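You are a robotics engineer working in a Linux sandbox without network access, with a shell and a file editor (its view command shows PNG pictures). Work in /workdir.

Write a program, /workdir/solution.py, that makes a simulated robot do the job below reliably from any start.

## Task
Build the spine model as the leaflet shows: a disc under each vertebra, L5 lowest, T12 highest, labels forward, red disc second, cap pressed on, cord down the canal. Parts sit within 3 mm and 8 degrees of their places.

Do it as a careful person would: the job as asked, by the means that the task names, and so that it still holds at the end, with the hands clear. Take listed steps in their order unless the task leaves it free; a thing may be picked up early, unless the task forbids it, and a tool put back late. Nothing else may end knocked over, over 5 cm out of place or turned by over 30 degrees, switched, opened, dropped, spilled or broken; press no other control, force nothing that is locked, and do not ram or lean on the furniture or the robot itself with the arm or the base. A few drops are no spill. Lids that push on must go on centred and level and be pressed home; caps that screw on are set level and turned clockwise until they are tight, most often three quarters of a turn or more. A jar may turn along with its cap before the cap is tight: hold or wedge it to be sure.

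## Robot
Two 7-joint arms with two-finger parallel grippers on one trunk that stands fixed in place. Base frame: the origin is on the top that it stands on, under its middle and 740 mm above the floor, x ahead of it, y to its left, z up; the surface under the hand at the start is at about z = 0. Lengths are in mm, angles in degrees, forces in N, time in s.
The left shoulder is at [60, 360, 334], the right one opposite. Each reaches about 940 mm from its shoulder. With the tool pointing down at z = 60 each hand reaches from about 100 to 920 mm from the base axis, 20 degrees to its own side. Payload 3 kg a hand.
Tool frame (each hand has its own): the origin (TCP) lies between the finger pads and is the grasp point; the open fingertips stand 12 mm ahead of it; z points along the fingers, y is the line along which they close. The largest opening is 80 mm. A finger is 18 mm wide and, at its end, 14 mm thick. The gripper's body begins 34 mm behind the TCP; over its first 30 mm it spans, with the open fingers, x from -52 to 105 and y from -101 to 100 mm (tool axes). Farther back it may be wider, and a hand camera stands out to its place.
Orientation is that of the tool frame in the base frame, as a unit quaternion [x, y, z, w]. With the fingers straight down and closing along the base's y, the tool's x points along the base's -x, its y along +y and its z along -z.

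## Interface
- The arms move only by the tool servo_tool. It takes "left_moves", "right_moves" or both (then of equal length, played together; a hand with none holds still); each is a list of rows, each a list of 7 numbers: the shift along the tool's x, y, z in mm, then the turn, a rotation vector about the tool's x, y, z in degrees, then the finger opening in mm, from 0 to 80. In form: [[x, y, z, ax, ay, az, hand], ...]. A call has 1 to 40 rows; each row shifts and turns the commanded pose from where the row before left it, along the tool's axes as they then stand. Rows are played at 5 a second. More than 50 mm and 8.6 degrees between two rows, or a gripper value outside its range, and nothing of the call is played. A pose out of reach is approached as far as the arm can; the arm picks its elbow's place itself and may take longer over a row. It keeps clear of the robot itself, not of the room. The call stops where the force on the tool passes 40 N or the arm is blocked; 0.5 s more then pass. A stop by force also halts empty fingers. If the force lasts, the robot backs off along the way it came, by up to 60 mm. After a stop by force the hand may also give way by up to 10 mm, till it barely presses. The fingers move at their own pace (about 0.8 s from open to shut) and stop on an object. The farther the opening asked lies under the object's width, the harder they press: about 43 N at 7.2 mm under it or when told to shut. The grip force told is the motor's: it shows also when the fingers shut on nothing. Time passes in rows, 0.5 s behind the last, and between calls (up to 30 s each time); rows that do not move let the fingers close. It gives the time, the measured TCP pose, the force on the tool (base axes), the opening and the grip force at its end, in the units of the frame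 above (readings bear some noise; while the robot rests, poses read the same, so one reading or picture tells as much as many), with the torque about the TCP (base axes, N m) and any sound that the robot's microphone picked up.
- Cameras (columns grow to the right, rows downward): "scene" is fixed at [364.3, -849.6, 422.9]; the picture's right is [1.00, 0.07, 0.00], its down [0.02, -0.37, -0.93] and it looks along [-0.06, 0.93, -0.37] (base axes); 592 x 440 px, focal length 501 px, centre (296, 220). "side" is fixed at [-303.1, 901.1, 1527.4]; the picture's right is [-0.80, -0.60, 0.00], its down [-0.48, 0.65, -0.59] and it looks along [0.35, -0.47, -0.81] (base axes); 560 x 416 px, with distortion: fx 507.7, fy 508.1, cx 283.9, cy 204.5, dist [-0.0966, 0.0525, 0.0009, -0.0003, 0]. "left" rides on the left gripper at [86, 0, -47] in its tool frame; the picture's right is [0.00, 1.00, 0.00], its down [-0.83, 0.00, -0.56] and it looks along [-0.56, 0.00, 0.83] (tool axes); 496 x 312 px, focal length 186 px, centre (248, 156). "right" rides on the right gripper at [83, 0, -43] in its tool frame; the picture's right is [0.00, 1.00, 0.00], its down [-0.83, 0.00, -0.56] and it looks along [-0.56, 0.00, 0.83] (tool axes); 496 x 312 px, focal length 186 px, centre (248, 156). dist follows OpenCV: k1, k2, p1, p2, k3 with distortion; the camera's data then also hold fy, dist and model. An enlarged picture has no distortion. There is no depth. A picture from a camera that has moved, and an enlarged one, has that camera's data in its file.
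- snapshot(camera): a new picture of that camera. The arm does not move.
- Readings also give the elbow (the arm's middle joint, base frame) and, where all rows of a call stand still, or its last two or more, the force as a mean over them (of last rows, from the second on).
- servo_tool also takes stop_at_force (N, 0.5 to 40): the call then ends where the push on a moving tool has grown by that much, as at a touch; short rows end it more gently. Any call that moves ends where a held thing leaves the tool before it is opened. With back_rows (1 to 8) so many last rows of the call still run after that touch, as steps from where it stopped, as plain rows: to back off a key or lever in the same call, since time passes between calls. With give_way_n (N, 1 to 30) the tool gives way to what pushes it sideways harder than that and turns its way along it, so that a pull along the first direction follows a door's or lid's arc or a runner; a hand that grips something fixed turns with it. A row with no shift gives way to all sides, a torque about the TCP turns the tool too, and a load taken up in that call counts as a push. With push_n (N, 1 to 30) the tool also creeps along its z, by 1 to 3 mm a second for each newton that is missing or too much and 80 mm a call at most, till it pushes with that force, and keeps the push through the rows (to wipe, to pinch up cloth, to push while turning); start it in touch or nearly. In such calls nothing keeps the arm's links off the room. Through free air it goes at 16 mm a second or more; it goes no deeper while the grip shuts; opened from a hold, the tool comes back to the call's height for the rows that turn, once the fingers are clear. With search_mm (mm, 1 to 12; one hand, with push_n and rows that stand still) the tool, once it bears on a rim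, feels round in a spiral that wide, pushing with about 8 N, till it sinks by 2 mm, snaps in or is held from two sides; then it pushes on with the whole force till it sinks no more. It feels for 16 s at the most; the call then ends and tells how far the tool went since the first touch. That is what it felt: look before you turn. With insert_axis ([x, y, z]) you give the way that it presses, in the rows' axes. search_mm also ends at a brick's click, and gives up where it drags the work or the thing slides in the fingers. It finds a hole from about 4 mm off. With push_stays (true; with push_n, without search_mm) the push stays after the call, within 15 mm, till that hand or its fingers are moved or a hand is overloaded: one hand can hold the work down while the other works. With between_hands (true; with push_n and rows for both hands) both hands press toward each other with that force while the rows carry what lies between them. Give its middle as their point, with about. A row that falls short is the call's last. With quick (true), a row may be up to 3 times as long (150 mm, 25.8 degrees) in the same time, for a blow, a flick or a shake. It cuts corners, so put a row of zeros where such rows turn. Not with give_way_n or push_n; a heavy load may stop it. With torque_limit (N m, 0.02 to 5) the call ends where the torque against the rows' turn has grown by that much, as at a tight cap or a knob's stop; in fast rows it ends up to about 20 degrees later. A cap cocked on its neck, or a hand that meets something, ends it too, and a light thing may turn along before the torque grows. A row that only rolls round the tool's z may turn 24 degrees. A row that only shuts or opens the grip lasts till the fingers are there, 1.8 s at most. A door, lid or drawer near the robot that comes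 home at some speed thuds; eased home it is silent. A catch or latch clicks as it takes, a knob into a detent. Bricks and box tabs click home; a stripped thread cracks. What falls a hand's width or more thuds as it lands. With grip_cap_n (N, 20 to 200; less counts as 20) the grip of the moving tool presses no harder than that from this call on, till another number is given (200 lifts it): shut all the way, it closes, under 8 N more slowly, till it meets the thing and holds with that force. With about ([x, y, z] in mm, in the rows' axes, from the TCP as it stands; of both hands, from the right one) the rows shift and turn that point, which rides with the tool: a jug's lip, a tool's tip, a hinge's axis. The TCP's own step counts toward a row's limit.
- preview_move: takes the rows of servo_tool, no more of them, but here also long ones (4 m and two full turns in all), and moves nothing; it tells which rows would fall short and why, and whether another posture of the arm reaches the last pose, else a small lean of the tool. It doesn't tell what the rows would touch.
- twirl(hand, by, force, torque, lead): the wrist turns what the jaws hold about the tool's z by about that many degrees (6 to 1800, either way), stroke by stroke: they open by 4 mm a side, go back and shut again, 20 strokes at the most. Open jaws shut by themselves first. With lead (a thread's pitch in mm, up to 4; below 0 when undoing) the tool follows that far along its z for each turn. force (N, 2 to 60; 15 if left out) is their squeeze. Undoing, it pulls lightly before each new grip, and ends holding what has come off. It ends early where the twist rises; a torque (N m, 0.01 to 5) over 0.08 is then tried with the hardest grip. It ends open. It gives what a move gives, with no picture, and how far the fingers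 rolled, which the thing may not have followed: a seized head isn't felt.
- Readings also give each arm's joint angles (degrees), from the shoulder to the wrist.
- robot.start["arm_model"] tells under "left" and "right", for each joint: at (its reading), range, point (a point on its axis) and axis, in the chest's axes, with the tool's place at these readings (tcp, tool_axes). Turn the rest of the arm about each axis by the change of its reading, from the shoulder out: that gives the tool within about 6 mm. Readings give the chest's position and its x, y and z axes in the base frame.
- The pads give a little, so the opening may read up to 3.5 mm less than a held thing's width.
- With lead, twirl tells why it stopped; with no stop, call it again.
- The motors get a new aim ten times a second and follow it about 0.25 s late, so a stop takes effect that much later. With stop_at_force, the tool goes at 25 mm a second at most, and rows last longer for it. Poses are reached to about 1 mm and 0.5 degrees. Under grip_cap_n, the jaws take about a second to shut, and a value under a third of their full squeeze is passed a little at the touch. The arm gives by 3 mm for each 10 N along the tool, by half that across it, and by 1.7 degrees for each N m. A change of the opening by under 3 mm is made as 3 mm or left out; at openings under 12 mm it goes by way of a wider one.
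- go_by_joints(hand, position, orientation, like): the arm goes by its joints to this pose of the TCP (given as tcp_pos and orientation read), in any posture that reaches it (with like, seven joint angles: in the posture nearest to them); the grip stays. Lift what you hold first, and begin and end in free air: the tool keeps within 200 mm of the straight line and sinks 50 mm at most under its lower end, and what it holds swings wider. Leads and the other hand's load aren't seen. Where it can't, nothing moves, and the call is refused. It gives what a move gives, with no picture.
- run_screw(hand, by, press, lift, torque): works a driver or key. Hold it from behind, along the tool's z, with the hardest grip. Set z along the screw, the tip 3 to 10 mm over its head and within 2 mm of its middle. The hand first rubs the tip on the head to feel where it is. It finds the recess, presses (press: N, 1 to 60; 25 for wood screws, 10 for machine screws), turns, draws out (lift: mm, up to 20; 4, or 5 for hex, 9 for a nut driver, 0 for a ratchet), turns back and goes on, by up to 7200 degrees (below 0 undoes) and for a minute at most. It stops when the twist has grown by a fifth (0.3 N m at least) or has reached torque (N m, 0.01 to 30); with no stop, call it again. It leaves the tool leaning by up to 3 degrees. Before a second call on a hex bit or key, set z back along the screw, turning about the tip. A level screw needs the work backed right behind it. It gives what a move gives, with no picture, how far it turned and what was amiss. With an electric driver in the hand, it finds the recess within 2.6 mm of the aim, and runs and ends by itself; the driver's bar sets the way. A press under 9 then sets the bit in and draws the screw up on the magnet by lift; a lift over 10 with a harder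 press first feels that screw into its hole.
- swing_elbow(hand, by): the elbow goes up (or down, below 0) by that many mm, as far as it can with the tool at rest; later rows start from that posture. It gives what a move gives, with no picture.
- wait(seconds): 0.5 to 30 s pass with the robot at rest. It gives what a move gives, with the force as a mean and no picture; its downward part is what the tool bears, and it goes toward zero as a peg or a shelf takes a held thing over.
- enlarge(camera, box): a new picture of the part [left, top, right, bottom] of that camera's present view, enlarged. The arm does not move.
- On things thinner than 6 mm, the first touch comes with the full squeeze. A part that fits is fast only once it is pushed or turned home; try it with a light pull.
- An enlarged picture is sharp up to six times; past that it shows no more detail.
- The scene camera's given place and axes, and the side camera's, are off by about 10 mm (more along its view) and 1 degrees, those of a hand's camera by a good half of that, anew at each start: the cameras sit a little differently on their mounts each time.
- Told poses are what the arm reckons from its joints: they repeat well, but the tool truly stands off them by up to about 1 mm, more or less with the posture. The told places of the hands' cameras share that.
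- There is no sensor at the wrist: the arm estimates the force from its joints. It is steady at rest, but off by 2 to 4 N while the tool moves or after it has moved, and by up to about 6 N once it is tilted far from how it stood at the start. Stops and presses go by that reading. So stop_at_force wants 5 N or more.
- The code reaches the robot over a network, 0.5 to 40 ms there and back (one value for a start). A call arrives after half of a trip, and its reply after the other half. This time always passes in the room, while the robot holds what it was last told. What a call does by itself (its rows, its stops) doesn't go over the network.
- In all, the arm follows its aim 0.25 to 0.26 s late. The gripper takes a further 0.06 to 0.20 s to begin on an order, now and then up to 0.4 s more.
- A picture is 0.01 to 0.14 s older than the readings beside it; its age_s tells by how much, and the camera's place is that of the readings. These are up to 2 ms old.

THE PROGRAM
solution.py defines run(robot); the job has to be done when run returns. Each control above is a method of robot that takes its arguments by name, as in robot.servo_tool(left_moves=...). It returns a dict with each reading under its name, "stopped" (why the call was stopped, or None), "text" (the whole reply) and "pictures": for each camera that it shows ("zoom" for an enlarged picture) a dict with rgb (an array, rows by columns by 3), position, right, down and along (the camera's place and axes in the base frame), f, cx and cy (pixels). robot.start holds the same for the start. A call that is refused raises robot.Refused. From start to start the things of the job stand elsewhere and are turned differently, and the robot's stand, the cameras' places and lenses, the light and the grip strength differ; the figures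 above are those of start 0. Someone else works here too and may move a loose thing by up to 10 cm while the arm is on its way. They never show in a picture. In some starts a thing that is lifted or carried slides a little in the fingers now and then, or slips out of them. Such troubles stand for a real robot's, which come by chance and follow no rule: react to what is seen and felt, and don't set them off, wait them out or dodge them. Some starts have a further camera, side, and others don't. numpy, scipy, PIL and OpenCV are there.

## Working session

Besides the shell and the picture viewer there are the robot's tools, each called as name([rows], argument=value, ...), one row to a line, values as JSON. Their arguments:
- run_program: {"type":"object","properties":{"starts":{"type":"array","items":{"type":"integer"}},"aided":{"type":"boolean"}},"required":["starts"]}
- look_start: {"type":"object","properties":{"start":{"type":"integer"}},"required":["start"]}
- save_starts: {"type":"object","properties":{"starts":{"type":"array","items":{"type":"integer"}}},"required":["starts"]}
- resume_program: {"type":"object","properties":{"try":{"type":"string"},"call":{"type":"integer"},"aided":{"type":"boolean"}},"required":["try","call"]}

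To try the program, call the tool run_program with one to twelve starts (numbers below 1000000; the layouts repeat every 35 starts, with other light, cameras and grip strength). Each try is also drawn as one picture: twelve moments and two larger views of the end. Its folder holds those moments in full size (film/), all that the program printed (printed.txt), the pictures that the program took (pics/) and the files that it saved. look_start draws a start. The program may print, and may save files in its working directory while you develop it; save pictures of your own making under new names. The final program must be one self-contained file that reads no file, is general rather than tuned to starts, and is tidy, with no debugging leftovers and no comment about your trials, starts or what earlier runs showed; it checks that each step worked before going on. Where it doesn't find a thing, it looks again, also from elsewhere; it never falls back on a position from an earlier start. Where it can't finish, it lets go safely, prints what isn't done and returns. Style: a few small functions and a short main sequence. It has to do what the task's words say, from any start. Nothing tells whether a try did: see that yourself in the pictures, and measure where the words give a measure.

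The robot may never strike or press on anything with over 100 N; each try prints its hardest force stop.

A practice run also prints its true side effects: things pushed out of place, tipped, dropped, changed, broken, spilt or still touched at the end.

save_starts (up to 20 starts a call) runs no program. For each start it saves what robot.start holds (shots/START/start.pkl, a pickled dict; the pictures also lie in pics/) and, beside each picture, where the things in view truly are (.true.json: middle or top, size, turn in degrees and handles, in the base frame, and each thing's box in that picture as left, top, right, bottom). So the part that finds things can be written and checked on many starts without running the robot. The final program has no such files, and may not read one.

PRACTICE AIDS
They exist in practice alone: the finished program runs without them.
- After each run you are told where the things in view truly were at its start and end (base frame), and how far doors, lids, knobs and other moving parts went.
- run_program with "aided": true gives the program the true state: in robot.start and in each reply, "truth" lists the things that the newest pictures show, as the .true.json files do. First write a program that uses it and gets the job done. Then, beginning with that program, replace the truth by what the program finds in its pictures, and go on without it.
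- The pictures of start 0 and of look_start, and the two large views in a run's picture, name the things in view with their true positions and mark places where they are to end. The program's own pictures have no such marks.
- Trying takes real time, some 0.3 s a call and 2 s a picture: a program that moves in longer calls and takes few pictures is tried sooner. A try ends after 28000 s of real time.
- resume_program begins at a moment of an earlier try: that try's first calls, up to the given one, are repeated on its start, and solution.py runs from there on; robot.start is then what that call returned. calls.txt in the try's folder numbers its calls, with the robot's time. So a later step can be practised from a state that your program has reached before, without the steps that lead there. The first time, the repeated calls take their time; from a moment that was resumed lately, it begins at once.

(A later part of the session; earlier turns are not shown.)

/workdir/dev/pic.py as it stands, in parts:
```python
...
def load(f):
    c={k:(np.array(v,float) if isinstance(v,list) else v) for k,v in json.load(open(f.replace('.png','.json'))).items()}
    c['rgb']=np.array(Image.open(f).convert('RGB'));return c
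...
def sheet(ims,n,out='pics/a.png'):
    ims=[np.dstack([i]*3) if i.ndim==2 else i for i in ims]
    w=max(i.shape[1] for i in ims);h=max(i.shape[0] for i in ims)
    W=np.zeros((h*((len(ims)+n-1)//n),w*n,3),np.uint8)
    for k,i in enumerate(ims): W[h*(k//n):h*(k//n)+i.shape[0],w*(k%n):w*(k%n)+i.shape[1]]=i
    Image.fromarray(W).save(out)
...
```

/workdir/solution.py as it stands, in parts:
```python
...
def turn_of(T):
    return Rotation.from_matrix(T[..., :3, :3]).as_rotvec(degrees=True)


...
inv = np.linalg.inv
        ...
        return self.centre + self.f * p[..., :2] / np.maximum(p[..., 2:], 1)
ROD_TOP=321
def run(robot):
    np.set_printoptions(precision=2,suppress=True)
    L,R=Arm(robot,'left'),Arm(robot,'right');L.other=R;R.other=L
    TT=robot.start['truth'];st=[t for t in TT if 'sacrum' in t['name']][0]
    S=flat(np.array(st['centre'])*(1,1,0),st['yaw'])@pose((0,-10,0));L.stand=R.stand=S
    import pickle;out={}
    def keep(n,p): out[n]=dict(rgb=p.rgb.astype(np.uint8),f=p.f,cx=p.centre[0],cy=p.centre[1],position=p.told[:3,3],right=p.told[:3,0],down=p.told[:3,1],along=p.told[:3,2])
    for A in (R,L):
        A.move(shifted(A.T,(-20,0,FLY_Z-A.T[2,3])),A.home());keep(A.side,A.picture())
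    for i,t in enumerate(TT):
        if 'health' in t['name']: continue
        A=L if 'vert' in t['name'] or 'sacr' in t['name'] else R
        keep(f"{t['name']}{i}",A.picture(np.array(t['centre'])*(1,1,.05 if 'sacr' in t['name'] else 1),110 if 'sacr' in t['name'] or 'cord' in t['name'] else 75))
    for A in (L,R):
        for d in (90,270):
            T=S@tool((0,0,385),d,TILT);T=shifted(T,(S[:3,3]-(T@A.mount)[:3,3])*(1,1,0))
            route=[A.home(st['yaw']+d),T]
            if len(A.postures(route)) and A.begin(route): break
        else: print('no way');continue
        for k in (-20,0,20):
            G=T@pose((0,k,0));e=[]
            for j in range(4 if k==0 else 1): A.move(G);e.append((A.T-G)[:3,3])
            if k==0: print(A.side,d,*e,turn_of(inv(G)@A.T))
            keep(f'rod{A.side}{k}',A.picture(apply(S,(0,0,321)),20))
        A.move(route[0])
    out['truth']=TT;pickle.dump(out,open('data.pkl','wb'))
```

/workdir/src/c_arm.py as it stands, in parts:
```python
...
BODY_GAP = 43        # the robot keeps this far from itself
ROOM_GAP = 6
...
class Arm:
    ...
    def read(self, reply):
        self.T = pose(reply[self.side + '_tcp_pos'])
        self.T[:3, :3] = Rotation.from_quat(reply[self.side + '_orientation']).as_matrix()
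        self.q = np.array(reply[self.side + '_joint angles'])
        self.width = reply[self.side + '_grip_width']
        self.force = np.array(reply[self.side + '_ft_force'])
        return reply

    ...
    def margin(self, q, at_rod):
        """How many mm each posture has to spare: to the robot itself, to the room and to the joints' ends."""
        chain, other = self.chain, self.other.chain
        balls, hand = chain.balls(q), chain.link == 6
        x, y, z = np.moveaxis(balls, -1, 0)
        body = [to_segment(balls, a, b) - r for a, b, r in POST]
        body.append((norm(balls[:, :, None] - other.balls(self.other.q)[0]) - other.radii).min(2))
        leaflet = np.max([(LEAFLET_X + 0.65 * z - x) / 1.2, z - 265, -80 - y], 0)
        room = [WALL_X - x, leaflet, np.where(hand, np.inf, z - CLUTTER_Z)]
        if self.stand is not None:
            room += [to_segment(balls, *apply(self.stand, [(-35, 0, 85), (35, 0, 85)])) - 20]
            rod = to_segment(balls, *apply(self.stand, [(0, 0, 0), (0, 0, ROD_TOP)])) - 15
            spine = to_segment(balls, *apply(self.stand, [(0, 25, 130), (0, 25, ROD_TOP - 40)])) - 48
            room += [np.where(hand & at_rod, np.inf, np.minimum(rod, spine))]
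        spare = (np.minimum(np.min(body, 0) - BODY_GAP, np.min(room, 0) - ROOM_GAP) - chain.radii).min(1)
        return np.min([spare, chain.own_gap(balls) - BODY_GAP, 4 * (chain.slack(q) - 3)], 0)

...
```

run_program(starts=[1,5,6,8,31,32], aided=true)

```text
start 1: the program ran to its end; ended at 5 s after 19 calls; force stops 0; side effects: none; picture: runs/010_start1/film.png
truly, at the start (base frame, mm): sacrum stand middle [177.0, 65.0, 161.0], turned 68.0 degrees; spinal disc middle [240.0, -257.0, 9.0], turned -87.0 degrees; purple-tipped vertebra middle [355.0, 340.0, 20.0], turned -84.0 degrees; bulging disc middle [315.0, -199.0, 9.0], turned -102.0 degrees; blue-tipped vertebra middle [235.0, 452.0, 20.0], turned 70.0 degrees; spinal disc middle [255.0, -126.0, 9.0], turned -92.0 degrees; green-tipped vertebra middle [358.0, 238.0, 20.0], turned -89.0 degrees; spinal disc middle [308.0, -265.0, 9.0], turned -87.0 degrees; yellow-tipped vertebra middle [248.0, 337.0, 20.0], turned -84.0 degrees; spinal disc middle [248.0, -192.0, 9.0], turned -102.0 degrees; orange-tipped vertebra middle [354.0, 436.0, 20.0], turned -93.0 degrees; spinal disc middle [322.0, -133.0, 9.0], turned -92.0 degrees; red-tipped vertebra middle [236.0, 235.0, 20.0], turned 102.0 degrees; spinal cord rod middle [392.0, -230.0, 18.0], turned 174.0 degrees; end cap middle [205.0, -325.0, 16.0], turned -137.0 degrees; health booklet middle [684.0, 274.0, 388.0], turned -90.0 degrees
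truly, at the end (base frame, mm): sacrum stand middle [177.0, 65.0, 161.0], turned 68.0 degrees; spinal disc middle [240.0, -257.0, 9.0], turned -87.0 degrees; purple-tipped vertebra middle [355.0, 340.0, 20.0], turned -84.0 degrees; bulging disc middle [315.0, -199.0, 9.0], turned -102.0 degrees; blue-tipped vertebra middle [235.0, 452.0, 20.0], turned 70.0 degrees; spinal disc middle [255.0, -126.0, 9.0], turned -92.0 degrees; green-tipped vertebra middle [358.0, 238.0, 20.0], turned -89.0 degrees; spinal disc middle [308.0, -265.0, 9.0], turned -87.0 degrees; yellow-tipped vertebra middle [248.0, 337.0, 20.0], turned -84.0 degrees; spinal disc middle [248.0, -192.0, 9.0], turned -102.0 degrees; orange-tipped vertebra middle [354.0, 436.0, 20.0], turned -93.0 degrees; spinal disc middle [322.0, -133.0, 9.0], turned -92.0 degrees; red-tipped vertebra middle [236.0, 235.0, 20.0], turned 102.0 degrees; spinal cord rod middle [392.0, -230.0, 18.0], turned 174.0 degrees; end cap middle [205.0, -325.0, 16.0], turned -137.0 degrees; health booklet middle [684.0, 274.0, 388.0], turned -90.0 degrees
no way
no way

start 5: the program ran to its end; ended at 5 s after 19 calls; force stops 0; side effects: none; picture: runs/010_start5/film.png
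truly, at the start (base frame, mm): sacrum stand middle [202.0, 75.0, 161.0], turned 29.0 degrees; spinal disc middle [239.0, -298.0, 9.0], turned -86.0 degrees; purple-tipped vertebra middle [363.0, 352.0, 20.0], turned -85.0 degrees; bulging disc middle [303.0, -195.0, 9.0], turned -95.0 degrees; blue-tipped vertebra middle [254.0, 512.0, 21.0], turned -4.0 degrees; spinal disc middle [234.0, -130.0, 9.0], turned -85.0 degrees; green-tipped vertebra middle [363.0, 250.0, 20.0], turned -90.0 degrees; spinal disc middle [304.0, -261.0, 9.0], turned -80.0 degrees; yellow-tipped vertebra middle [255.0, 352.0, 20.0], turned -85.0 degrees; spinal disc middle [235.0, -195.0, 9.0], turned -95.0 degrees; orange-tipped vertebra middle [364.0, 448.0, 20.0], turned -94.0 degrees; spinal disc middle [302.0, -129.0, 9.0], turned -85.0 degrees; red-tipped vertebra middle [256.0, 250.0, 20.0], turned -90.0 degrees; spinal cord rod middle [384.0, -215.0, 18.0], turned -179.0 degrees; end cap middle [269.0, -393.0, 12.0], turned 161.0 degrees; health booklet middle [684.0, 274.0, 388.0], turned -90.0 degrees
truly, at the end (base frame, mm): sacrum stand middle [202.0, 75.0, 161.0], turned 29.0 degrees; spinal disc middle [239.0, -298.0, 9.0], turned -86.0 degrees; purple-tipped vertebra middle [363.0, 352.0, 20.0], turned -85.0 degrees; bulging disc middle [303.0, -195.0, 9.0], turned -95.0 degrees; blue-tipped vertebra middle [254.0, 512.0, 21.0], turned -4.0 degrees; spinal disc middle [234.0, -130.0, 9.0], turned -85.0 degrees; green-tipped vertebra middle [363.0, 250.0, 20.0], turned -90.0 degrees; spinal disc middle [304.0, -261.0, 9.0], turned -80.0 degrees; yellow-tipped vertebra middle [255.0, 352.0, 20.0], turned -85.0 degrees; spinal disc middle [235.0, -195.0, 9.0], turned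 -95.0 degrees; orange-tipped vertebra middle [364.0, 448.0, 20.0], turned -94.0 degrees; spinal disc middle [302.0, -129.0, 9.0], turned -85.0 degrees; red-tipped vertebra middle [256.0, 250.0, 20.0], turned -90.0 degrees; spinal cord rod middle [384.0, -215.0, 18.0], turned -179.0 degrees; end cap middle [269.0, -393.0, 12.0], turned 161.0 degrees; health booklet middle [684.0, 274.0, 388.0], turned -90.0 degrees
no way
no way

start 6: the program ran to its end; ended at 4 s after 19 calls; force stops 0; side effects: none; picture: runs/010_start6/film.png
truly, at the start (base frame, mm): sacrum stand middle [205.0, -158.0, 161.0], turned 159.0 degrees; spinal disc middle [106.0, -503.0, 5.0], turned 46.0 degrees; purple-tipped vertebra middle [357.0, 159.0, 20.0], turned -83.0 degrees; bulging disc middle [313.0, -411.0, 9.0], turned -94.0 degrees; blue-tipped vertebra middle [247.0, 252.0, 20.0], turned -92.0 degrees; spinal disc middle [243.0, -348.0, 9.0], turned -84.0 degrees; green-tipped vertebra middle [361.0, 57.0, 20.0], turned -88.0 degrees; spinal disc middle [316.0, -477.0, 9.0], turned -79.0 degrees; yellow-tipped vertebra middle [250.0, 156.0, 20.0], turned -83.0 degrees; spinal disc middle [245.0, -414.0, 9.0], turned -94.0 degrees; orange-tipped vertebra middle [383.0, 316.0, 21.0], turned 5.0 degrees; spinal disc middle [310.0, -345.0, 9.0], turned -84.0 degrees; red-tipped vertebra middle [258.0, 38.0, 20.0], turned 28.0 degrees; spinal cord rod middle [394.0, -429.0, 18.0], turned -178.0 degrees; end cap middle [282.0, -536.0, 16.0], turned -88.0 degrees; health booklet middle [684.0, 74.0, 388.0], turned -90.0 degrees
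truly, at the end (base frame, mm): sacrum stand middle [205.0, -158.0, 161.0], turned 159.0 degrees; spinal disc middle [106.0, -503.0, 5.0], turned 46.0 degrees; purple-tipped vertebra middle [357.0, 159.0, 20.0], turned -83.0 degrees; bulging disc middle [313.0, -411.0, 9.0], turned -94.0 degrees; blue-tipped vertebra middle [247.0, 252.0, 20.0], turned -92.0 degrees; spinal disc middle [243.0, -348.0, 9.0], turned -84.0 degrees; green-tipped vertebra middle [361.0, 57.0, 20.0], turned -88.0 degrees; spinal disc middle [316.0, -477.0, 9.0], turned -79.0 degrees; yellow-tipped vertebra middle [250.0, 156.0, 20.0], turned -83.0 degrees; spinal disc middle [245.0, -414.0, 9.0], turned -94.0 degrees; orange-tipped vertebra middle [383.0, 316.0, 21.0], turned 5.0 degrees; spinal disc middle [310.0, -345.0, 9.0], turned -84.0 degrees; red-tipped vertebra middle [258.0, 38.0, 20.0], turned 28.0 degrees; spinal cord rod middle [394.0, -429.0, 18.0], turned -178.0 degrees; end cap middle [282.0, -536.0, 16.0], turned -88.0 degrees; health booklet middle [684.0, 74.0, 388.0], turned -90.0 degrees
no way
no way

start 8: the program ran to its end; ended at 5 s after 19 calls; force stops 0; side effects: none; picture: runs/010_start8/film.png
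truly, at the start (base frame, mm): sacrum stand middle [218.0, 19.0, 161.0], turned 4.0 degrees; spinal disc middle [258.0, -342.0, 9.0], turned -167.0 degrees; purple-tipped vertebra middle [356.0, 347.0, 20.0], turned -87.0 degrees; bulging disc middle [301.0, -206.0, 9.0], turned -96.0 degrees; blue-tipped vertebra middle [251.0, 446.0, 20.0], turned -96.0 degrees; spinal disc middle [233.0, -140.0, 9.0], turned -86.0 degrees; green-tipped vertebra middle [353.0, 244.0, 20.0], turned -92.0 degrees; spinal disc middle [301.0, -272.0, 9.0], turned -81.0 degrees; yellow-tipped vertebra middle [248.0, 350.0, 20.0], turned -87.0 degrees; spinal disc middle [233.0, -206.0, 9.0], turned -96.0 degrees; orange-tipped vertebra middle [359.0, 442.0, 20.0], turned -96.0 degrees; spinal disc middle [301.0, -140.0, 9.0], turned -86.0 degrees; red-tipped vertebra middle [246.0, 247.0, 20.0], turned -92.0 degrees; spinal cord rod middle [381.0, -228.0, 18.0], turned 180.0 degrees; end cap middle [202.0, -353.0, 16.0], turned -10.0 degrees; health booklet middle [684.0, -76.0, 388.0], turned -90.0 degrees
truly, at the end (base frame, mm): sacrum stand middle [218.0, 19.0, 161.0], turned 4.0 degrees; spinal disc middle [258.0, -342.0, 9.0], turned -167.0 degrees; purple-tipped vertebra middle [356.0, 347.0, 20.0], turned -87.0 degrees; bulging disc middle [301.0, -206.0, 9.0], turned -96.0 degrees; blue-tipped vertebra middle [251.0, 446.0, 20.0], turned -96.0 degrees; spinal disc middle [233.0, -140.0, 9.0], turned -86.0 degrees; green-tipped vertebra middle [353.0, 244.0, 20.0], turned -92.0 degrees; spinal disc middle [301.0, -272.0, 9.0], turned -81.0 degrees; yellow-tipped vertebra middle [248.0, 350.0, 20.0], turned -87.0 degrees; spinal disc middle [233.0, -206.0, 9.0], turned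 -96.0 degrees; orange-tipped vertebra middle [359.0, 442.0, 20.0], turned -96.0 degrees; spinal disc middle [301.0, -140.0, 9.0], turned -86.0 degrees; red-tipped vertebra middle [246.0, 247.0, 20.0], turned -92.0 degrees; spinal cord rod middle [381.0, -228.0, 18.0], turned 180.0 degrees; end cap middle [202.0, -353.0, 16.0], turned -10.0 degrees; health booklet middle [684.0, 274.0, 388.0], turned -90.0 degrees
no way
no way

start 31: the program ran to its end; ended at 4 s after 19 calls; force stops 0; side effects: none; picture: runs/010_start31/film.png
truly, at the start (base frame, mm): sacrum stand middle [165.0, -19.0, 161.0], turned 32.0 degrees; spinal disc middle [193.0, -318.0, 9.0], turned -83.0 degrees; purple-tipped vertebra middle [308.0, 278.0, 20.0], turned -86.0 degrees; bulging disc middle [264.0, -255.0, 9.0], turned -98.0 degrees; blue-tipped vertebra middle [203.0, 377.0, 20.0], turned -95.0 degrees; spinal disc middle [198.0, -186.0, 9.0], turned -88.0 degrees; green-tipped vertebra middle [307.0, 176.0, 20.0], turned -91.0 degrees; spinal disc middle [261.0, -321.0, 9.0], turned -83.0 degrees; yellow-tipped vertebra middle [201.0, 281.0, 20.0], turned -86.0 degrees; spinal disc middle [196.0, -252.0, 9.0], turned -98.0 degrees; orange-tipped vertebra middle [312.0, 374.0, 20.0], turned -95.0 degrees; spinal disc middle [266.0, -189.0, 9.0], turned -88.0 degrees; red-tipped vertebra middle [199.0, 175.0, 20.0], turned 86.0 degrees; spinal cord rod middle [343.0, -280.0, 18.0], turned 178.0 degrees; end cap middle [223.0, -377.0, 16.0], turned -92.0 degrees; health booklet middle [634.0, 49.0, 388.0], turned -90.0 degrees
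truly, at the end (base frame, mm): sacrum stand middle [165.0, -19.0, 161.0], turned 32.0 degrees; spinal disc middle [193.0, -318.0, 9.0], turned -83.0 degrees; purple-tipped vertebra middle [308.0, 278.0, 20.0], turned -86.0 degrees; bulging disc middle [264.0, -255.0, 9.0], turned -98.0 degrees; blue-tipped vertebra middle [203.0, 377.0, 20.0], turned -95.0 degrees; spinal disc middle [198.0, -186.0, 9.0], turned -88.0 degrees; green-tipped vertebra middle [307.0, 176.0, 20.0], turned -91.0 degrees; spinal disc middle [261.0, -321.0, 9.0], turned -83.0 degrees; yellow-tipped vertebra middle [201.0, 281.0, 20.0], turned -86.0 degrees; spinal disc middle [196.0, -252.0, 9.0], turned -98.0 degrees; orange-tipped vertebra middle [312.0, 374.0, 20.0], turned -95.0 degrees; spinal disc middle [266.0, -189.0, 9.0], turned -88.0 degrees; red-tipped vertebra middle [199.0, 175.0, 20.0], turned 86.0 degrees; spinal cord rod middle [343.0, -280.0, 18.0], turned 178.0 degrees; end cap middle [223.0, -377.0, 16.0], turned -92.0 degrees; health booklet middle [634.0, 224.0, 388.0], turned -90.0 degrees
no way
no way

start 32: the program ran to its end; ended at 4 s after 19 calls; force stops 0; side effects: none; picture: runs/010_start32/film.png
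truly, at the start (base frame, mm): sacrum stand middle [290.0, 53.0, 161.0], turned 111.0 degrees; spinal disc middle [186.0, -394.0, 5.0], turned -166.0 degrees; purple-tipped vertebra middle [355.0, 352.0, 20.0], turned -82.0 degrees; bulging disc middle [301.0, -206.0, 9.0], turned -96.0 degrees; blue-tipped vertebra middle [241.0, 441.0, 20.0], turned -91.0 degrees; spinal disc middle [233.0, -140.0, 9.0], turned -86.0 degrees; green-tipped vertebra middle [361.0, 250.0, 20.0], turned -87.0 degrees; spinal disc middle [301.0, -272.0, 9.0], turned -81.0 degrees; yellow-tipped vertebra middle [248.0, 346.0, 20.0], turned -82.0 degrees; spinal disc middle [233.0, -206.0, 9.0], turned -96.0 degrees; orange-tipped vertebra middle [358.0, 478.0, 20.0], turned -106.0 degrees; spinal disc middle [301.0, -140.0, 9.0], turned -86.0 degrees; red-tipped vertebra middle [228.0, 236.0, 20.0], turned 70.0 degrees; spinal cord rod middle [381.0, -228.0, 18.0], turned 180.0 degrees; end cap middle [224.0, -329.0, 16.0], turned 145.0 degrees; health booklet middle [684.0, -76.0, 388.0], turned -90.0 degrees
truly, at the end (base frame, mm): sacrum stand middle [290.0, 53.0, 161.0], turned 111.0 degrees; spinal disc middle [186.0, -394.0, 5.0], turned -166.0 degrees; purple-tipped vertebra middle [355.0, 352.0, 20.0], turned -82.0 degrees; bulging disc middle [301.0, -206.0, 9.0], turned -96.0 degrees; blue-tipped vertebra middle [241.0, 441.0, 20.0], turned -91.0 degrees; spinal disc middle [233.0, -140.0, 9.0], turned -86.0 degrees; green-tipped vertebra middle [361.0, 250.0, 20.0], turned -87.0 degrees; spinal disc middle [301.0, -272.0, 9.0], turned -81.0 degrees; yellow-tipped vertebra middle [248.0, 346.0, 20.0], turned -82.0 degrees; spinal disc middle [233.0, -206.0, 9.0],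 turned -96.0 degrees; orange-tipped vertebra middle [358.0, 478.0, 20.0], turned -106.0 degrees; spinal disc middle [301.0, -140.0, 9.0], turned -86.0 degrees; red-tipped vertebra middle [228.0, 236.0, 20.0], turned 70.0 degrees; spinal cord rod middle [381.0, -228.0, 18.0], turned 180.0 degrees; end cap middle [224.0, -329.0, 16.0], turned 145.0 degrees; health booklet middle [684.0, 274.0, 388.0], turned -90.0 degrees
no way
no way
```

```bash
cd /workdir; ls -d runs/*/ ; find runs -name data.pkl
```

```text
runs/002_start1/
runs/004_start11/
runs/005_start0/
runs/006_start0/
runs/007_start0/
runs/008_start0/
runs/009_start0/
runs/010_start1/
runs/010_start31/
runs/010_start32/
runs/010_start5/
runs/010_start6/
runs/010_start8/
runs/010_start5/data.pkl
runs/010_start32/data.pkl
runs/010_start6/data.pkl
runs/010_start8/data.pkl
runs/010_start1/data.pkl
runs/010_start31/data.pkl
```

```bash
cd /workdir; python3 - <<'E'
s=open('src/c_arm.py').read()
s=s.replace("""        spare = (np.minimum(np.min(body, 0) - BODY_GAP, np.min(room, 0) - ROOM_GAP) - chain.radii).min(1)
        return np.min([spare, chain""","""        spare = np.minimum(np.min(body, 0) - BODY_GAP, np.min(room, 0) - ROOM_GAP) - chain.radii
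        return np.min([spare[:, chain.link > 0].min(1), chain""")
open('src/c_arm.py','w').write(s)
s=open('solution.py').read();open('dev/main_data.py','w').write(s[s.index('ROD_TOP=321'):].replace("print(A.side,d,*e,turn_of(inv(G)@A.T))","print(A.side,d,*e,turn_of(inv(G)@A.T),file=open('log.txt','a'))"))
E
cat src/[a-d]_*.py dev/main_data.py > solution.py
cat > dev/t.py <<'E'
from pic import *
import pickle,glob
ims=[]
for f in sorted(glob.glob('runs/010*/data.pkl')):
    d=pickle.load(open(f,'rb'))
    ims+=[cv2.resize(d[k]['rgb'],None,fx=.6,fy=.6,interpolation=cv2.INTER_AREA) for k in ('left','right','sacrum stand0','spinal disc1','blue-tipped vertebra4','end cap14')]
sheet(ims,6)
E
rm pics/a.png; python3 dev/t.py
```

```text
(no output)
```

View /workdir/pics/a.png

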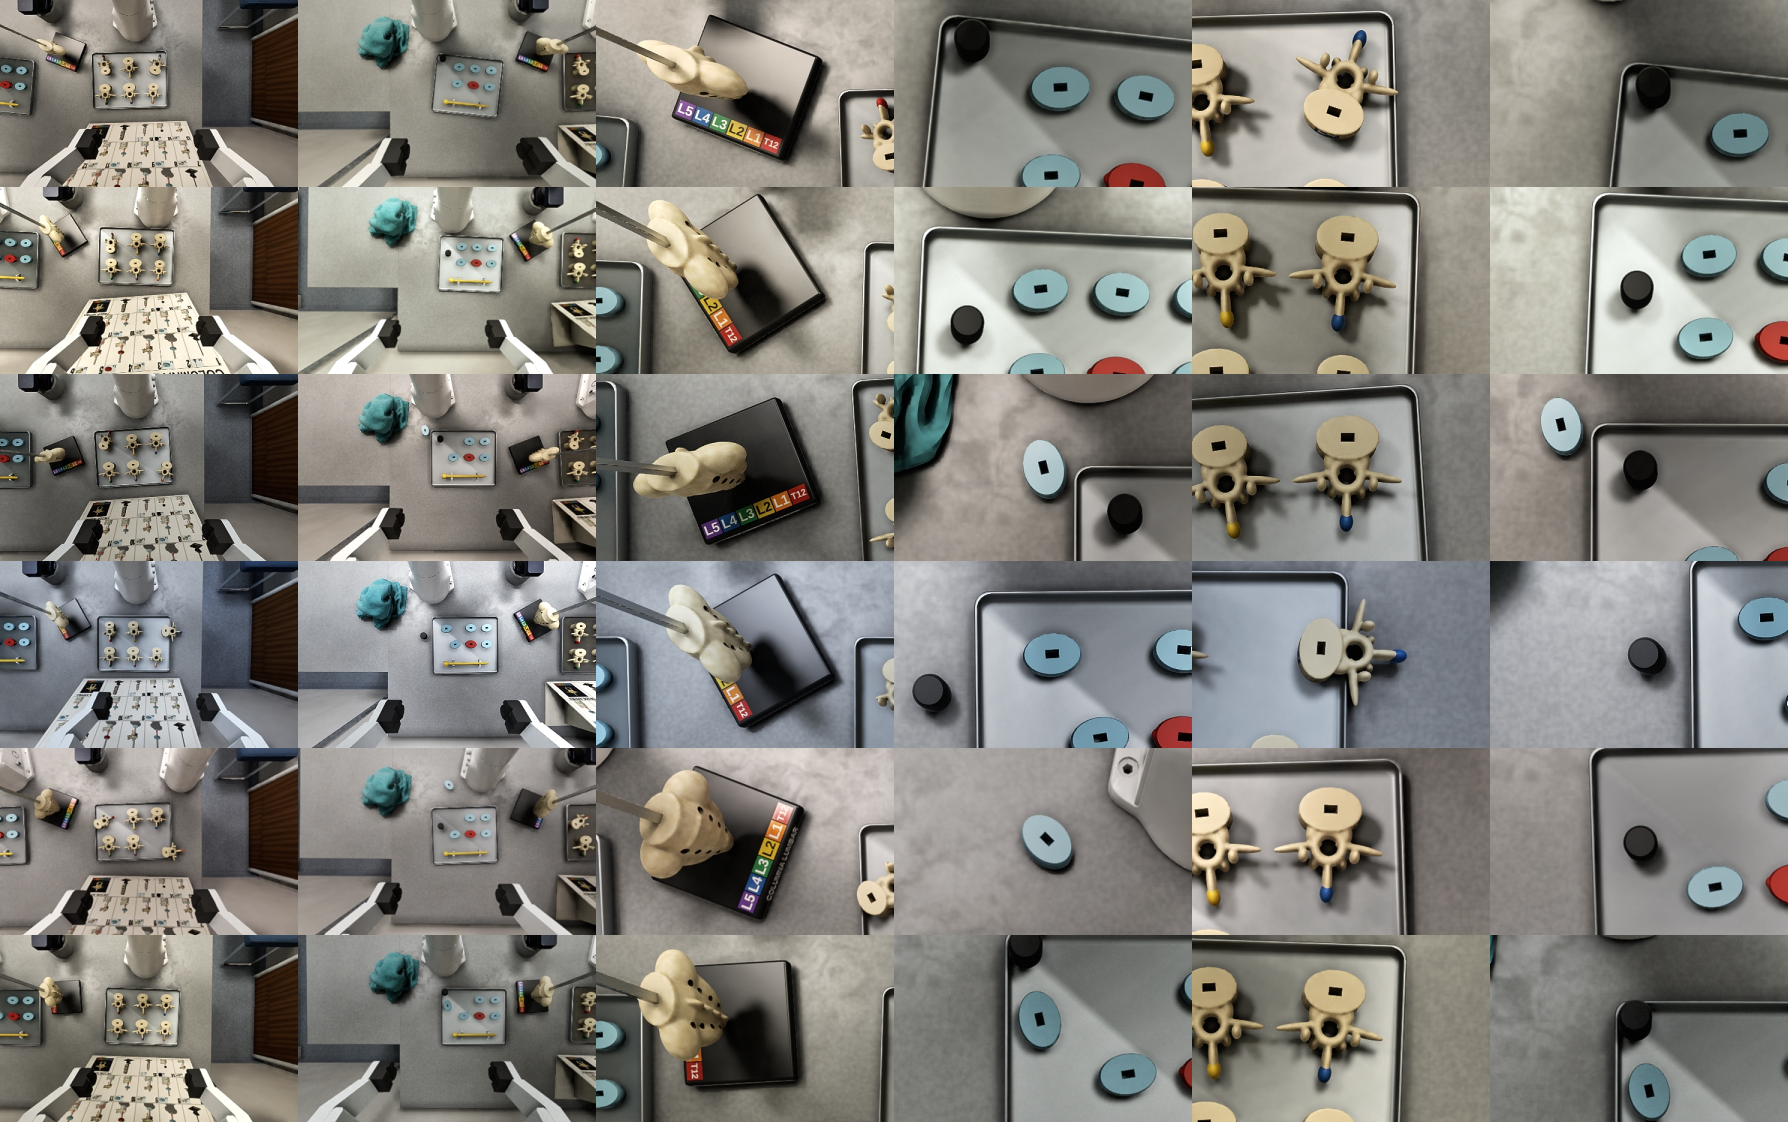

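run_program(starts=[2,13,16,27,34], aided=true)

```text
start 2: the program ran to its end; ended at 27 s after 41 calls; force stops 0; side effects: none; picture: runs/011_start2/film.png
truly, at the start (base frame, mm): sacrum stand middle [204.0, 35.0, 161.0], turned -80.0 degrees; spinal disc middle [214.0, -297.0, 9.0], turned -4.0 degrees; purple-tipped vertebra middle [359.0, 344.0, 20.0], turned -85.0 degrees; bulging disc middle [301.0, -206.0, 9.0], turned -96.0 degrees; blue-tipped vertebra middle [252.0, 441.0, 20.0], turned -94.0 degrees; spinal disc middle [233.0, -140.0, 9.0], turned -86.0 degrees; green-tipped vertebra middle [358.0, 242.0, 20.0], turned -90.0 degrees; spinal disc middle [301.0, -272.0, 9.0], turned -81.0 degrees; yellow-tipped vertebra middle [251.0, 345.0, 20.0], turned -85.0 degrees; spinal disc middle [233.0, -206.0, 9.0], turned -96.0 degrees; orange-tipped vertebra middle [360.0, 440.0, 20.0], turned -94.0 degrees; spinal disc middle [301.0, -140.0, 9.0], turned -86.0 degrees; red-tipped vertebra middle [251.0, 243.0, 20.0], turned -90.0 degrees; spinal cord rod middle [381.0, -228.0, 18.0], turned 180.0 degrees; end cap middle [265.0, -330.0, 16.0], turned -90.0 degrees; health booklet middle [684.0, -76.0, 388.0], turned -90.0 degrees
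truly, at the end (base frame, mm): sacrum stand middle [204.0, 35.0, 161.0], turned -80.0 degrees; spinal disc middle [214.0, -297.0, 9.0], turned -4.0 degrees; purple-tipped vertebra middle [359.0, 344.0, 20.0], turned -85.0 degrees; bulging disc middle [301.0, -206.0, 9.0], turned -96.0 degrees; blue-tipped vertebra middle [252.0, 441.0, 20.0], turned -94.0 degrees; spinal disc middle [233.0, -140.0, 9.0], turned -86.0 degrees; green-tipped vertebra middle [358.0, 242.0, 20.0], turned -90.0 degrees; spinal disc middle [301.0, -272.0, 9.0], turned -81.0 degrees; yellow-tipped vertebra middle [251.0, 345.0, 20.0], turned -85.0 degrees; spinal disc middle [233.0, -206.0, 9.0], turned -96.0 degrees; orange-tipped vertebra middle [360.0, 440.0, 20.0], turned -94.0 degrees; spinal disc middle [301.0, -140.0, 9.0], turned -86.0 degrees; red-tipped vertebra middle [251.0, 243.0, 20.0], turned -90.0 degrees; spinal cord rod middle [381.0, -228.0, 18.0], turned 180.0 degrees; end cap middle [265.0, -330.0, 16.0], turned -90.0 degrees; health booklet middle [684.0, 274.0, 388.0], turned -90.0 degrees

start 13: the program ran to its end; ended at 19 s after 30 calls; force stops 0; side effects: none; picture: runs/011_start13/film.png
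truly, at the start (base frame, mm): sacrum stand middle [189.0, -34.0, 161.0], turned 162.0 degrees; spinal disc middle [250.0, -367.0, 9.0], turned -81.0 degrees; purple-tipped vertebra middle [363.0, 252.0, 20.0], turned -85.0 degrees; bulging disc middle [318.0, -301.0, 9.0], turned -96.0 degrees; blue-tipped vertebra middle [235.0, 363.0, 20.0], turned 12.0 degrees; spinal disc middle [250.0, -235.0, 9.0], turned -86.0 degrees; green-tipped vertebra middle [363.0, 150.0, 20.0], turned -90.0 degrees; spinal disc middle [318.0, -367.0, 9.0], turned -81.0 degrees; yellow-tipped vertebra middle [224.0, 245.0, 20.0], turned -179.0 degrees; spinal disc middle [250.0, -301.0, 9.0], turned -96.0 degrees; orange-tipped vertebra middle [364.0, 348.0, 20.0], turned -94.0 degrees; spinal disc middle [318.0, -235.0, 9.0], turned -86.0 degrees; red-tipped vertebra middle [256.0, 150.0, 20.0], turned -90.0 degrees; spinal cord rod middle [398.0, -323.0, 18.0], turned -180.0 degrees; end cap middle [267.0, -486.0, 12.0], turned 108.0 degrees; health booklet middle [684.0, -1.0, 388.0], turned -90.0 degrees
truly, at the end (base frame, mm): sacrum stand middle [189.0, -34.0, 161.0], turned 162.0 degrees; spinal disc middle [250.0, -367.0, 9.0], turned -81.0 degrees; purple-tipped vertebra middle [363.0, 252.0, 20.0], turned -85.0 degrees; bulging disc middle [318.0, -301.0, 9.0], turned -96.0 degrees; blue-tipped vertebra middle [235.0, 363.0, 20.0], turned 12.0 degrees; spinal disc middle [250.0, -235.0, 9.0], turned -86.0 degrees; green-tipped vertebra middle [363.0, 150.0, 20.0], turned -90.0 degrees; spinal disc middle [318.0, -367.0, 9.0], turned -81.0 degrees; yellow-tipped vertebra middle [224.0, 245.0, 20.0], turned -179.0 degrees; spinal disc middle [250.0, -301.0, 9.0],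 turned -96.0 degrees; orange-tipped vertebra middle [364.0, 348.0, 20.0], turned -94.0 degrees; spinal disc middle [318.0, -235.0, 9.0], turned -86.0 degrees; red-tipped vertebra middle [256.0, 150.0, 20.0], turned -90.0 degrees; spinal cord rod middle [398.0, -323.0, 18.0], turned -180.0 degrees; end cap middle [267.0, -486.0, 12.0], turned 108.0 degrees; health booklet middle [684.0, 174.0, 388.0], turned -90.0 degrees
no way

start 16: the program ran to its end; ended at 28 s after 41 calls; force stops 0; side effects: none; picture: runs/011_start16/film.png
truly, at the start (base frame, mm): sacrum stand middle [179.0, 27.0, 161.0], turned -157.0 degrees; spinal disc middle [233.0, -272.0, 9.0], turned -81.0 degrees; purple-tipped vertebra middle [354.0, 364.0, 20.0], turned -87.0 degrees; bulging disc middle [301.0, -206.0, 9.0], turned -96.0 degrees; blue-tipped vertebra middle [251.0, 464.0, 20.0], turned -96.0 degrees; spinal disc middle [233.0, -140.0, 9.0], turned -86.0 degrees; green-tipped vertebra middle [363.0, 232.0, 20.0], turned 93.0 degrees; spinal disc middle [301.0, -272.0, 9.0], turned -81.0 degrees; yellow-tipped vertebra middle [247.0, 368.0, 20.0], turned -87.0 degrees; spinal disc middle [233.0, -206.0, 9.0], turned -96.0 degrees; orange-tipped vertebra middle [359.0, 459.0, 20.0], turned -96.0 degrees; spinal disc middle [301.0, -140.0, 9.0], turned -86.0 degrees; red-tipped vertebra middle [244.0, 266.0, 20.0], turned -92.0 degrees; spinal cord rod middle [381.0, -228.0, 18.0], turned 180.0 degrees; end cap middle [230.0, -388.0, 12.0], turned 139.0 degrees; health booklet middle [684.0, 274.0, 388.0], turned -90.0 degrees
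truly, at the end (base frame, mm): sacrum stand middle [179.0, 27.0, 161.0], turned -157.0 degrees; spinal disc middle [233.0, -272.0, 9.0], turned -81.0 degrees; purple-tipped vertebra middle [354.0, 364.0, 20.0], turned -87.0 degrees; bulging disc middle [301.0, -206.0, 9.0], turned -96.0 degrees; blue-tipped vertebra middle [251.0, 464.0, 20.0], turned -96.0 degrees; spinal disc middle [233.0, -140.0, 9.0], turned -86.0 degrees; green-tipped vertebra middle [363.0, 232.0, 20.0], turned 93.0 degrees; spinal disc middle [301.0, -272.0, 9.0], turned -81.0 degrees; yellow-tipped vertebra middle [247.0, 368.0, 20.0], turned -87.0 degrees; spinal disc middle [233.0, -206.0, 9.0], turned -96.0 degrees; orange-tipped vertebra middle [359.0, 459.0, 20.0], turned -96.0 degrees; spinal disc middle [301.0, -140.0, 9.0], turned -86.0 degrees; red-tipped vertebra middle [244.0, 266.0, 20.0], turned -92.0 degrees; spinal cord rod middle [381.0, -228.0, 18.0], turned 180.0 degrees; end cap middle [230.0, -388.0, 12.0], turned 139.0 degrees; health booklet middle [684.0, 274.0, 388.0], turned -90.0 degrees

start 27: the program ran to its end; ended at 25 s after 41 calls; force stops 0; side effects: none; picture: runs/011_start27/film.png
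truly, at the start (base frame, mm): sacrum stand middle [319.0, -174.0, 161.0], turned -106.0 degrees; spinal disc middle [109.0, -514.0, 5.0], turned -133.0 degrees; purple-tipped vertebra middle [363.0, 152.0, 20.0], turned -85.0 degrees; bulging disc middle [319.0, -421.0, 9.0], turned -102.0 degrees; blue-tipped vertebra middle [255.0, 248.0, 20.0], turned -94.0 degrees; spinal disc middle [258.0, -348.0, 9.0], turned -92.0 degrees; green-tipped vertebra middle [363.0, 50.0, 20.0], turned -90.0 degrees; spinal disc middle [313.0, -487.0, 9.0], turned -87.0 degrees; yellow-tipped vertebra middle [255.0, 152.0, 20.0], turned -85.0 degrees; spinal disc middle [252.0, -414.0, 9.0], turned -102.0 degrees; orange-tipped vertebra middle [366.0, 312.0, 21.0], turned -20.0 degrees; spinal disc middle [326.0, -355.0, 9.0], turned -92.0 degrees; red-tipped vertebra middle [256.0, 50.0, 20.0], turned -90.0 degrees; spinal cord rod middle [397.0, -451.0, 18.0], turned 174.0 degrees; end cap middle [271.0, -541.0, 16.0], turned -96.0 degrees; health booklet middle [684.0, -101.0, 388.0], turned -90.0 degrees
truly, at the end (base frame, mm): sacrum stand middle [319.0, -174.0, 161.0], turned -106.0 degrees; spinal disc middle [109.0, -514.0, 5.0], turned -133.0 degrees; purple-tipped vertebra middle [363.0, 152.0, 20.0], turned -85.0 degrees; bulging disc middle [319.0, -421.0, 9.0], turned -102.0 degrees; blue-tipped vertebra middle [255.0, 248.0, 20.0], turned -94.0 degrees; spinal disc middle [258.0, -348.0, 9.0], turned -92.0 degrees; green-tipped vertebra middle [363.0, 50.0, 20.0], turned -90.0 degrees; spinal disc middle [313.0, -487.0, 9.0], turned -87.0 degrees; yellow-tipped vertebra middle [255.0, 152.0, 20.0], turned -85.0 degrees; spinal disc middle [252.0, -414.0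, 9.0], turned -102.0 degrees; orange-tipped vertebra middle [366.0, 312.0, 21.0], turned -20.0 degrees; spinal disc middle [326.0, -355.0, 9.0], turned -92.0 degrees; red-tipped vertebra middle [256.0, 50.0, 20.0], turned -90.0 degrees; spinal cord rod middle [397.0, -451.0, 18.0], turned 174.0 degrees; end cap middle [271.0, -541.0, 16.0], turned -96.0 degrees; health booklet middle [684.0, 74.0, 388.0], turned -90.0 degrees

start 34: the program ran to its end; ended at 27 s after 41 calls; force stops 0; side effects: none; picture: runs/011_start34/film.png
truly, at the start (base frame, mm): sacrum stand middle [312.0, 41.0, 161.0], turned -51.0 degrees; spinal disc middle [202.0, -389.0, 5.0], turned 153.0 degrees; purple-tipped vertebra middle [355.0, 375.0, 20.0], turned -82.0 degrees; bulging disc middle [301.0, -206.0, 9.0], turned -96.0 degrees; blue-tipped vertebra middle [242.0, 464.0, 20.0], turned -91.0 degrees; spinal disc middle [233.0, -140.0, 9.0], turned -86.0 degrees; green-tipped vertebra middle [362.0, 273.0, 20.0], turned -87.0 degrees; spinal disc middle [301.0, -272.0, 9.0], turned -81.0 degrees; yellow-tipped vertebra middle [248.0, 369.0, 20.0], turned -82.0 degrees; spinal disc middle [233.0, -206.0, 9.0], turned -96.0 degrees; orange-tipped vertebra middle [350.0, 471.0, 20.0], turned -91.0 degrees; spinal disc middle [301.0, -140.0, 9.0], turned -86.0 degrees; red-tipped vertebra middle [255.0, 266.0, 20.0], turned -87.0 degrees; spinal cord rod middle [381.0, -228.0, 18.0], turned 180.0 degrees; end cap middle [285.0, -346.0, 16.0], turned 100.0 degrees; health booklet middle [684.0, -76.0, 388.0], turned -90.0 degrees
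truly, at the end (base frame, mm): sacrum stand middle [312.0, 41.0, 161.0], turned -51.0 degrees; spinal disc middle [202.0, -389.0, 5.0], turned 153.0 degrees; purple-tipped vertebra middle [355.0, 375.0, 20.0], turned -82.0 degrees; bulging disc middle [301.0, -206.0, 9.0], turned -96.0 degrees; blue-tipped vertebra middle [242.0, 464.0, 20.0], turned -91.0 degrees; spinal disc middle [233.0, -140.0, 9.0], turned -86.0 degrees; green-tipped vertebra middle [362.0, 273.0, 20.0], turned -87.0 degrees; spinal disc middle [301.0, -272.0, 9.0], turned -81.0 degrees; yellow-tipped vertebra middle [248.0, 369.0, 20.0], turned -82.0 degrees; spinal disc middle [233.0, -206.0, 9.0], turned -96.0 degrees; orange-tipped vertebra middle [350.0, 471.0, 20.0], turned -91.0 degrees; spinal disc middle [301.0, -140.0, 9.0], turned -86.0 degrees; red-tipped vertebra middle [255.0, 266.0, 20.0], turned -87.0 degrees; spinal cord rod middle [381.0, -228.0, 18.0], turned 180.0 degrees; end cap middle [285.0, -346.0, 16.0], turned 100.0 degrees; health booklet middle [684.0, 274.0, 388.0], turned -90.0 degrees
```

```bash
cd /workdir; cat runs/011*/log.txt; cat > dev/t.py <<'E'
from pic import *
import pickle,glob
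ims=[]
for f in sorted(glob.glob('runs/011*/data.pkl')):
    d=pickle.load(open(f,'rb'))
    ims+=[cv2.resize(d[k]['rgb'],None,fx=.6,fy=.6,interpolation=cv2.INTER_AREA) for k in d if k.startswith('rod')]
sheet(ims,6)
E
rm pics/a.png; python3 dev/t.py
```

```text
left 90 [ 0.88  0.21 -0.8 ] [-0.22  0.01  0.1 ] [-0.12 -0.09 -0.1 ] [-0.22 -0.19  0.1 ] [ 0.07 -0.24  0.39]
left 90 [ 0.33  0.42 -0.  ] [0.53 0.32 0.3 ] [-0.57  0.42  0.1 ] [ 0.43 -0.68  0.1 ] [-0.12  0.14 -0.09]
right 90 [ 0.28 -0.63  1.  ] [ 0.08  0.37 -0.1 ] [ 0.18  0.27 -0.2 ] [-0.32 -0.33 -0.2 ] [0.24 0.13 0.12]
left 90 [-0.06 -0.    0.4 ] [-0.46 -0.3  -0.4 ] [ 0.64 -0.   -0.6 ] [-0.26 -0.1   0.6 ] [0.12 0.12 0.19]
right 90 [-0.29  0.46  0.5 ] [ 1.01 -0.24 -0.3 ] [ 0.01 -0.44  0.4 ] [-0.29  0.46 -0.6 ] [-0.25  0.08 -0.16]
left 90 [-0.1  0.8  0. ] [ 0.2 -0.   0.1] [ 0.1 -0.1  0.2] [ 0.1 -0.2 -0.1] [-0.26  0.22  0.04]
right 90 [ 1.07 -0.45  0.2 ] [ 0.07 -0.25  0.4 ] [-0.03  0.55  0.2 ] [-0.13 -0.55  0.1 ] [-0.05  0.19  0.11]
left 90 [ 0.3   0.26 -0.8 ] [0.8  0.06 0.7 ] [-0.7  -0.24 -1.  ] [-0.1  -0.04  1.6 ] [-0.19  0.13  0.21]
right 90 [ 0.18  0.04 -0.1 ] [-0.22  1.04  0.6 ] [ 0.48 -0.16 -0.6 ] [-0.82 -0.26  0.4 ] [ 0.34  0.31 -0.04]
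```

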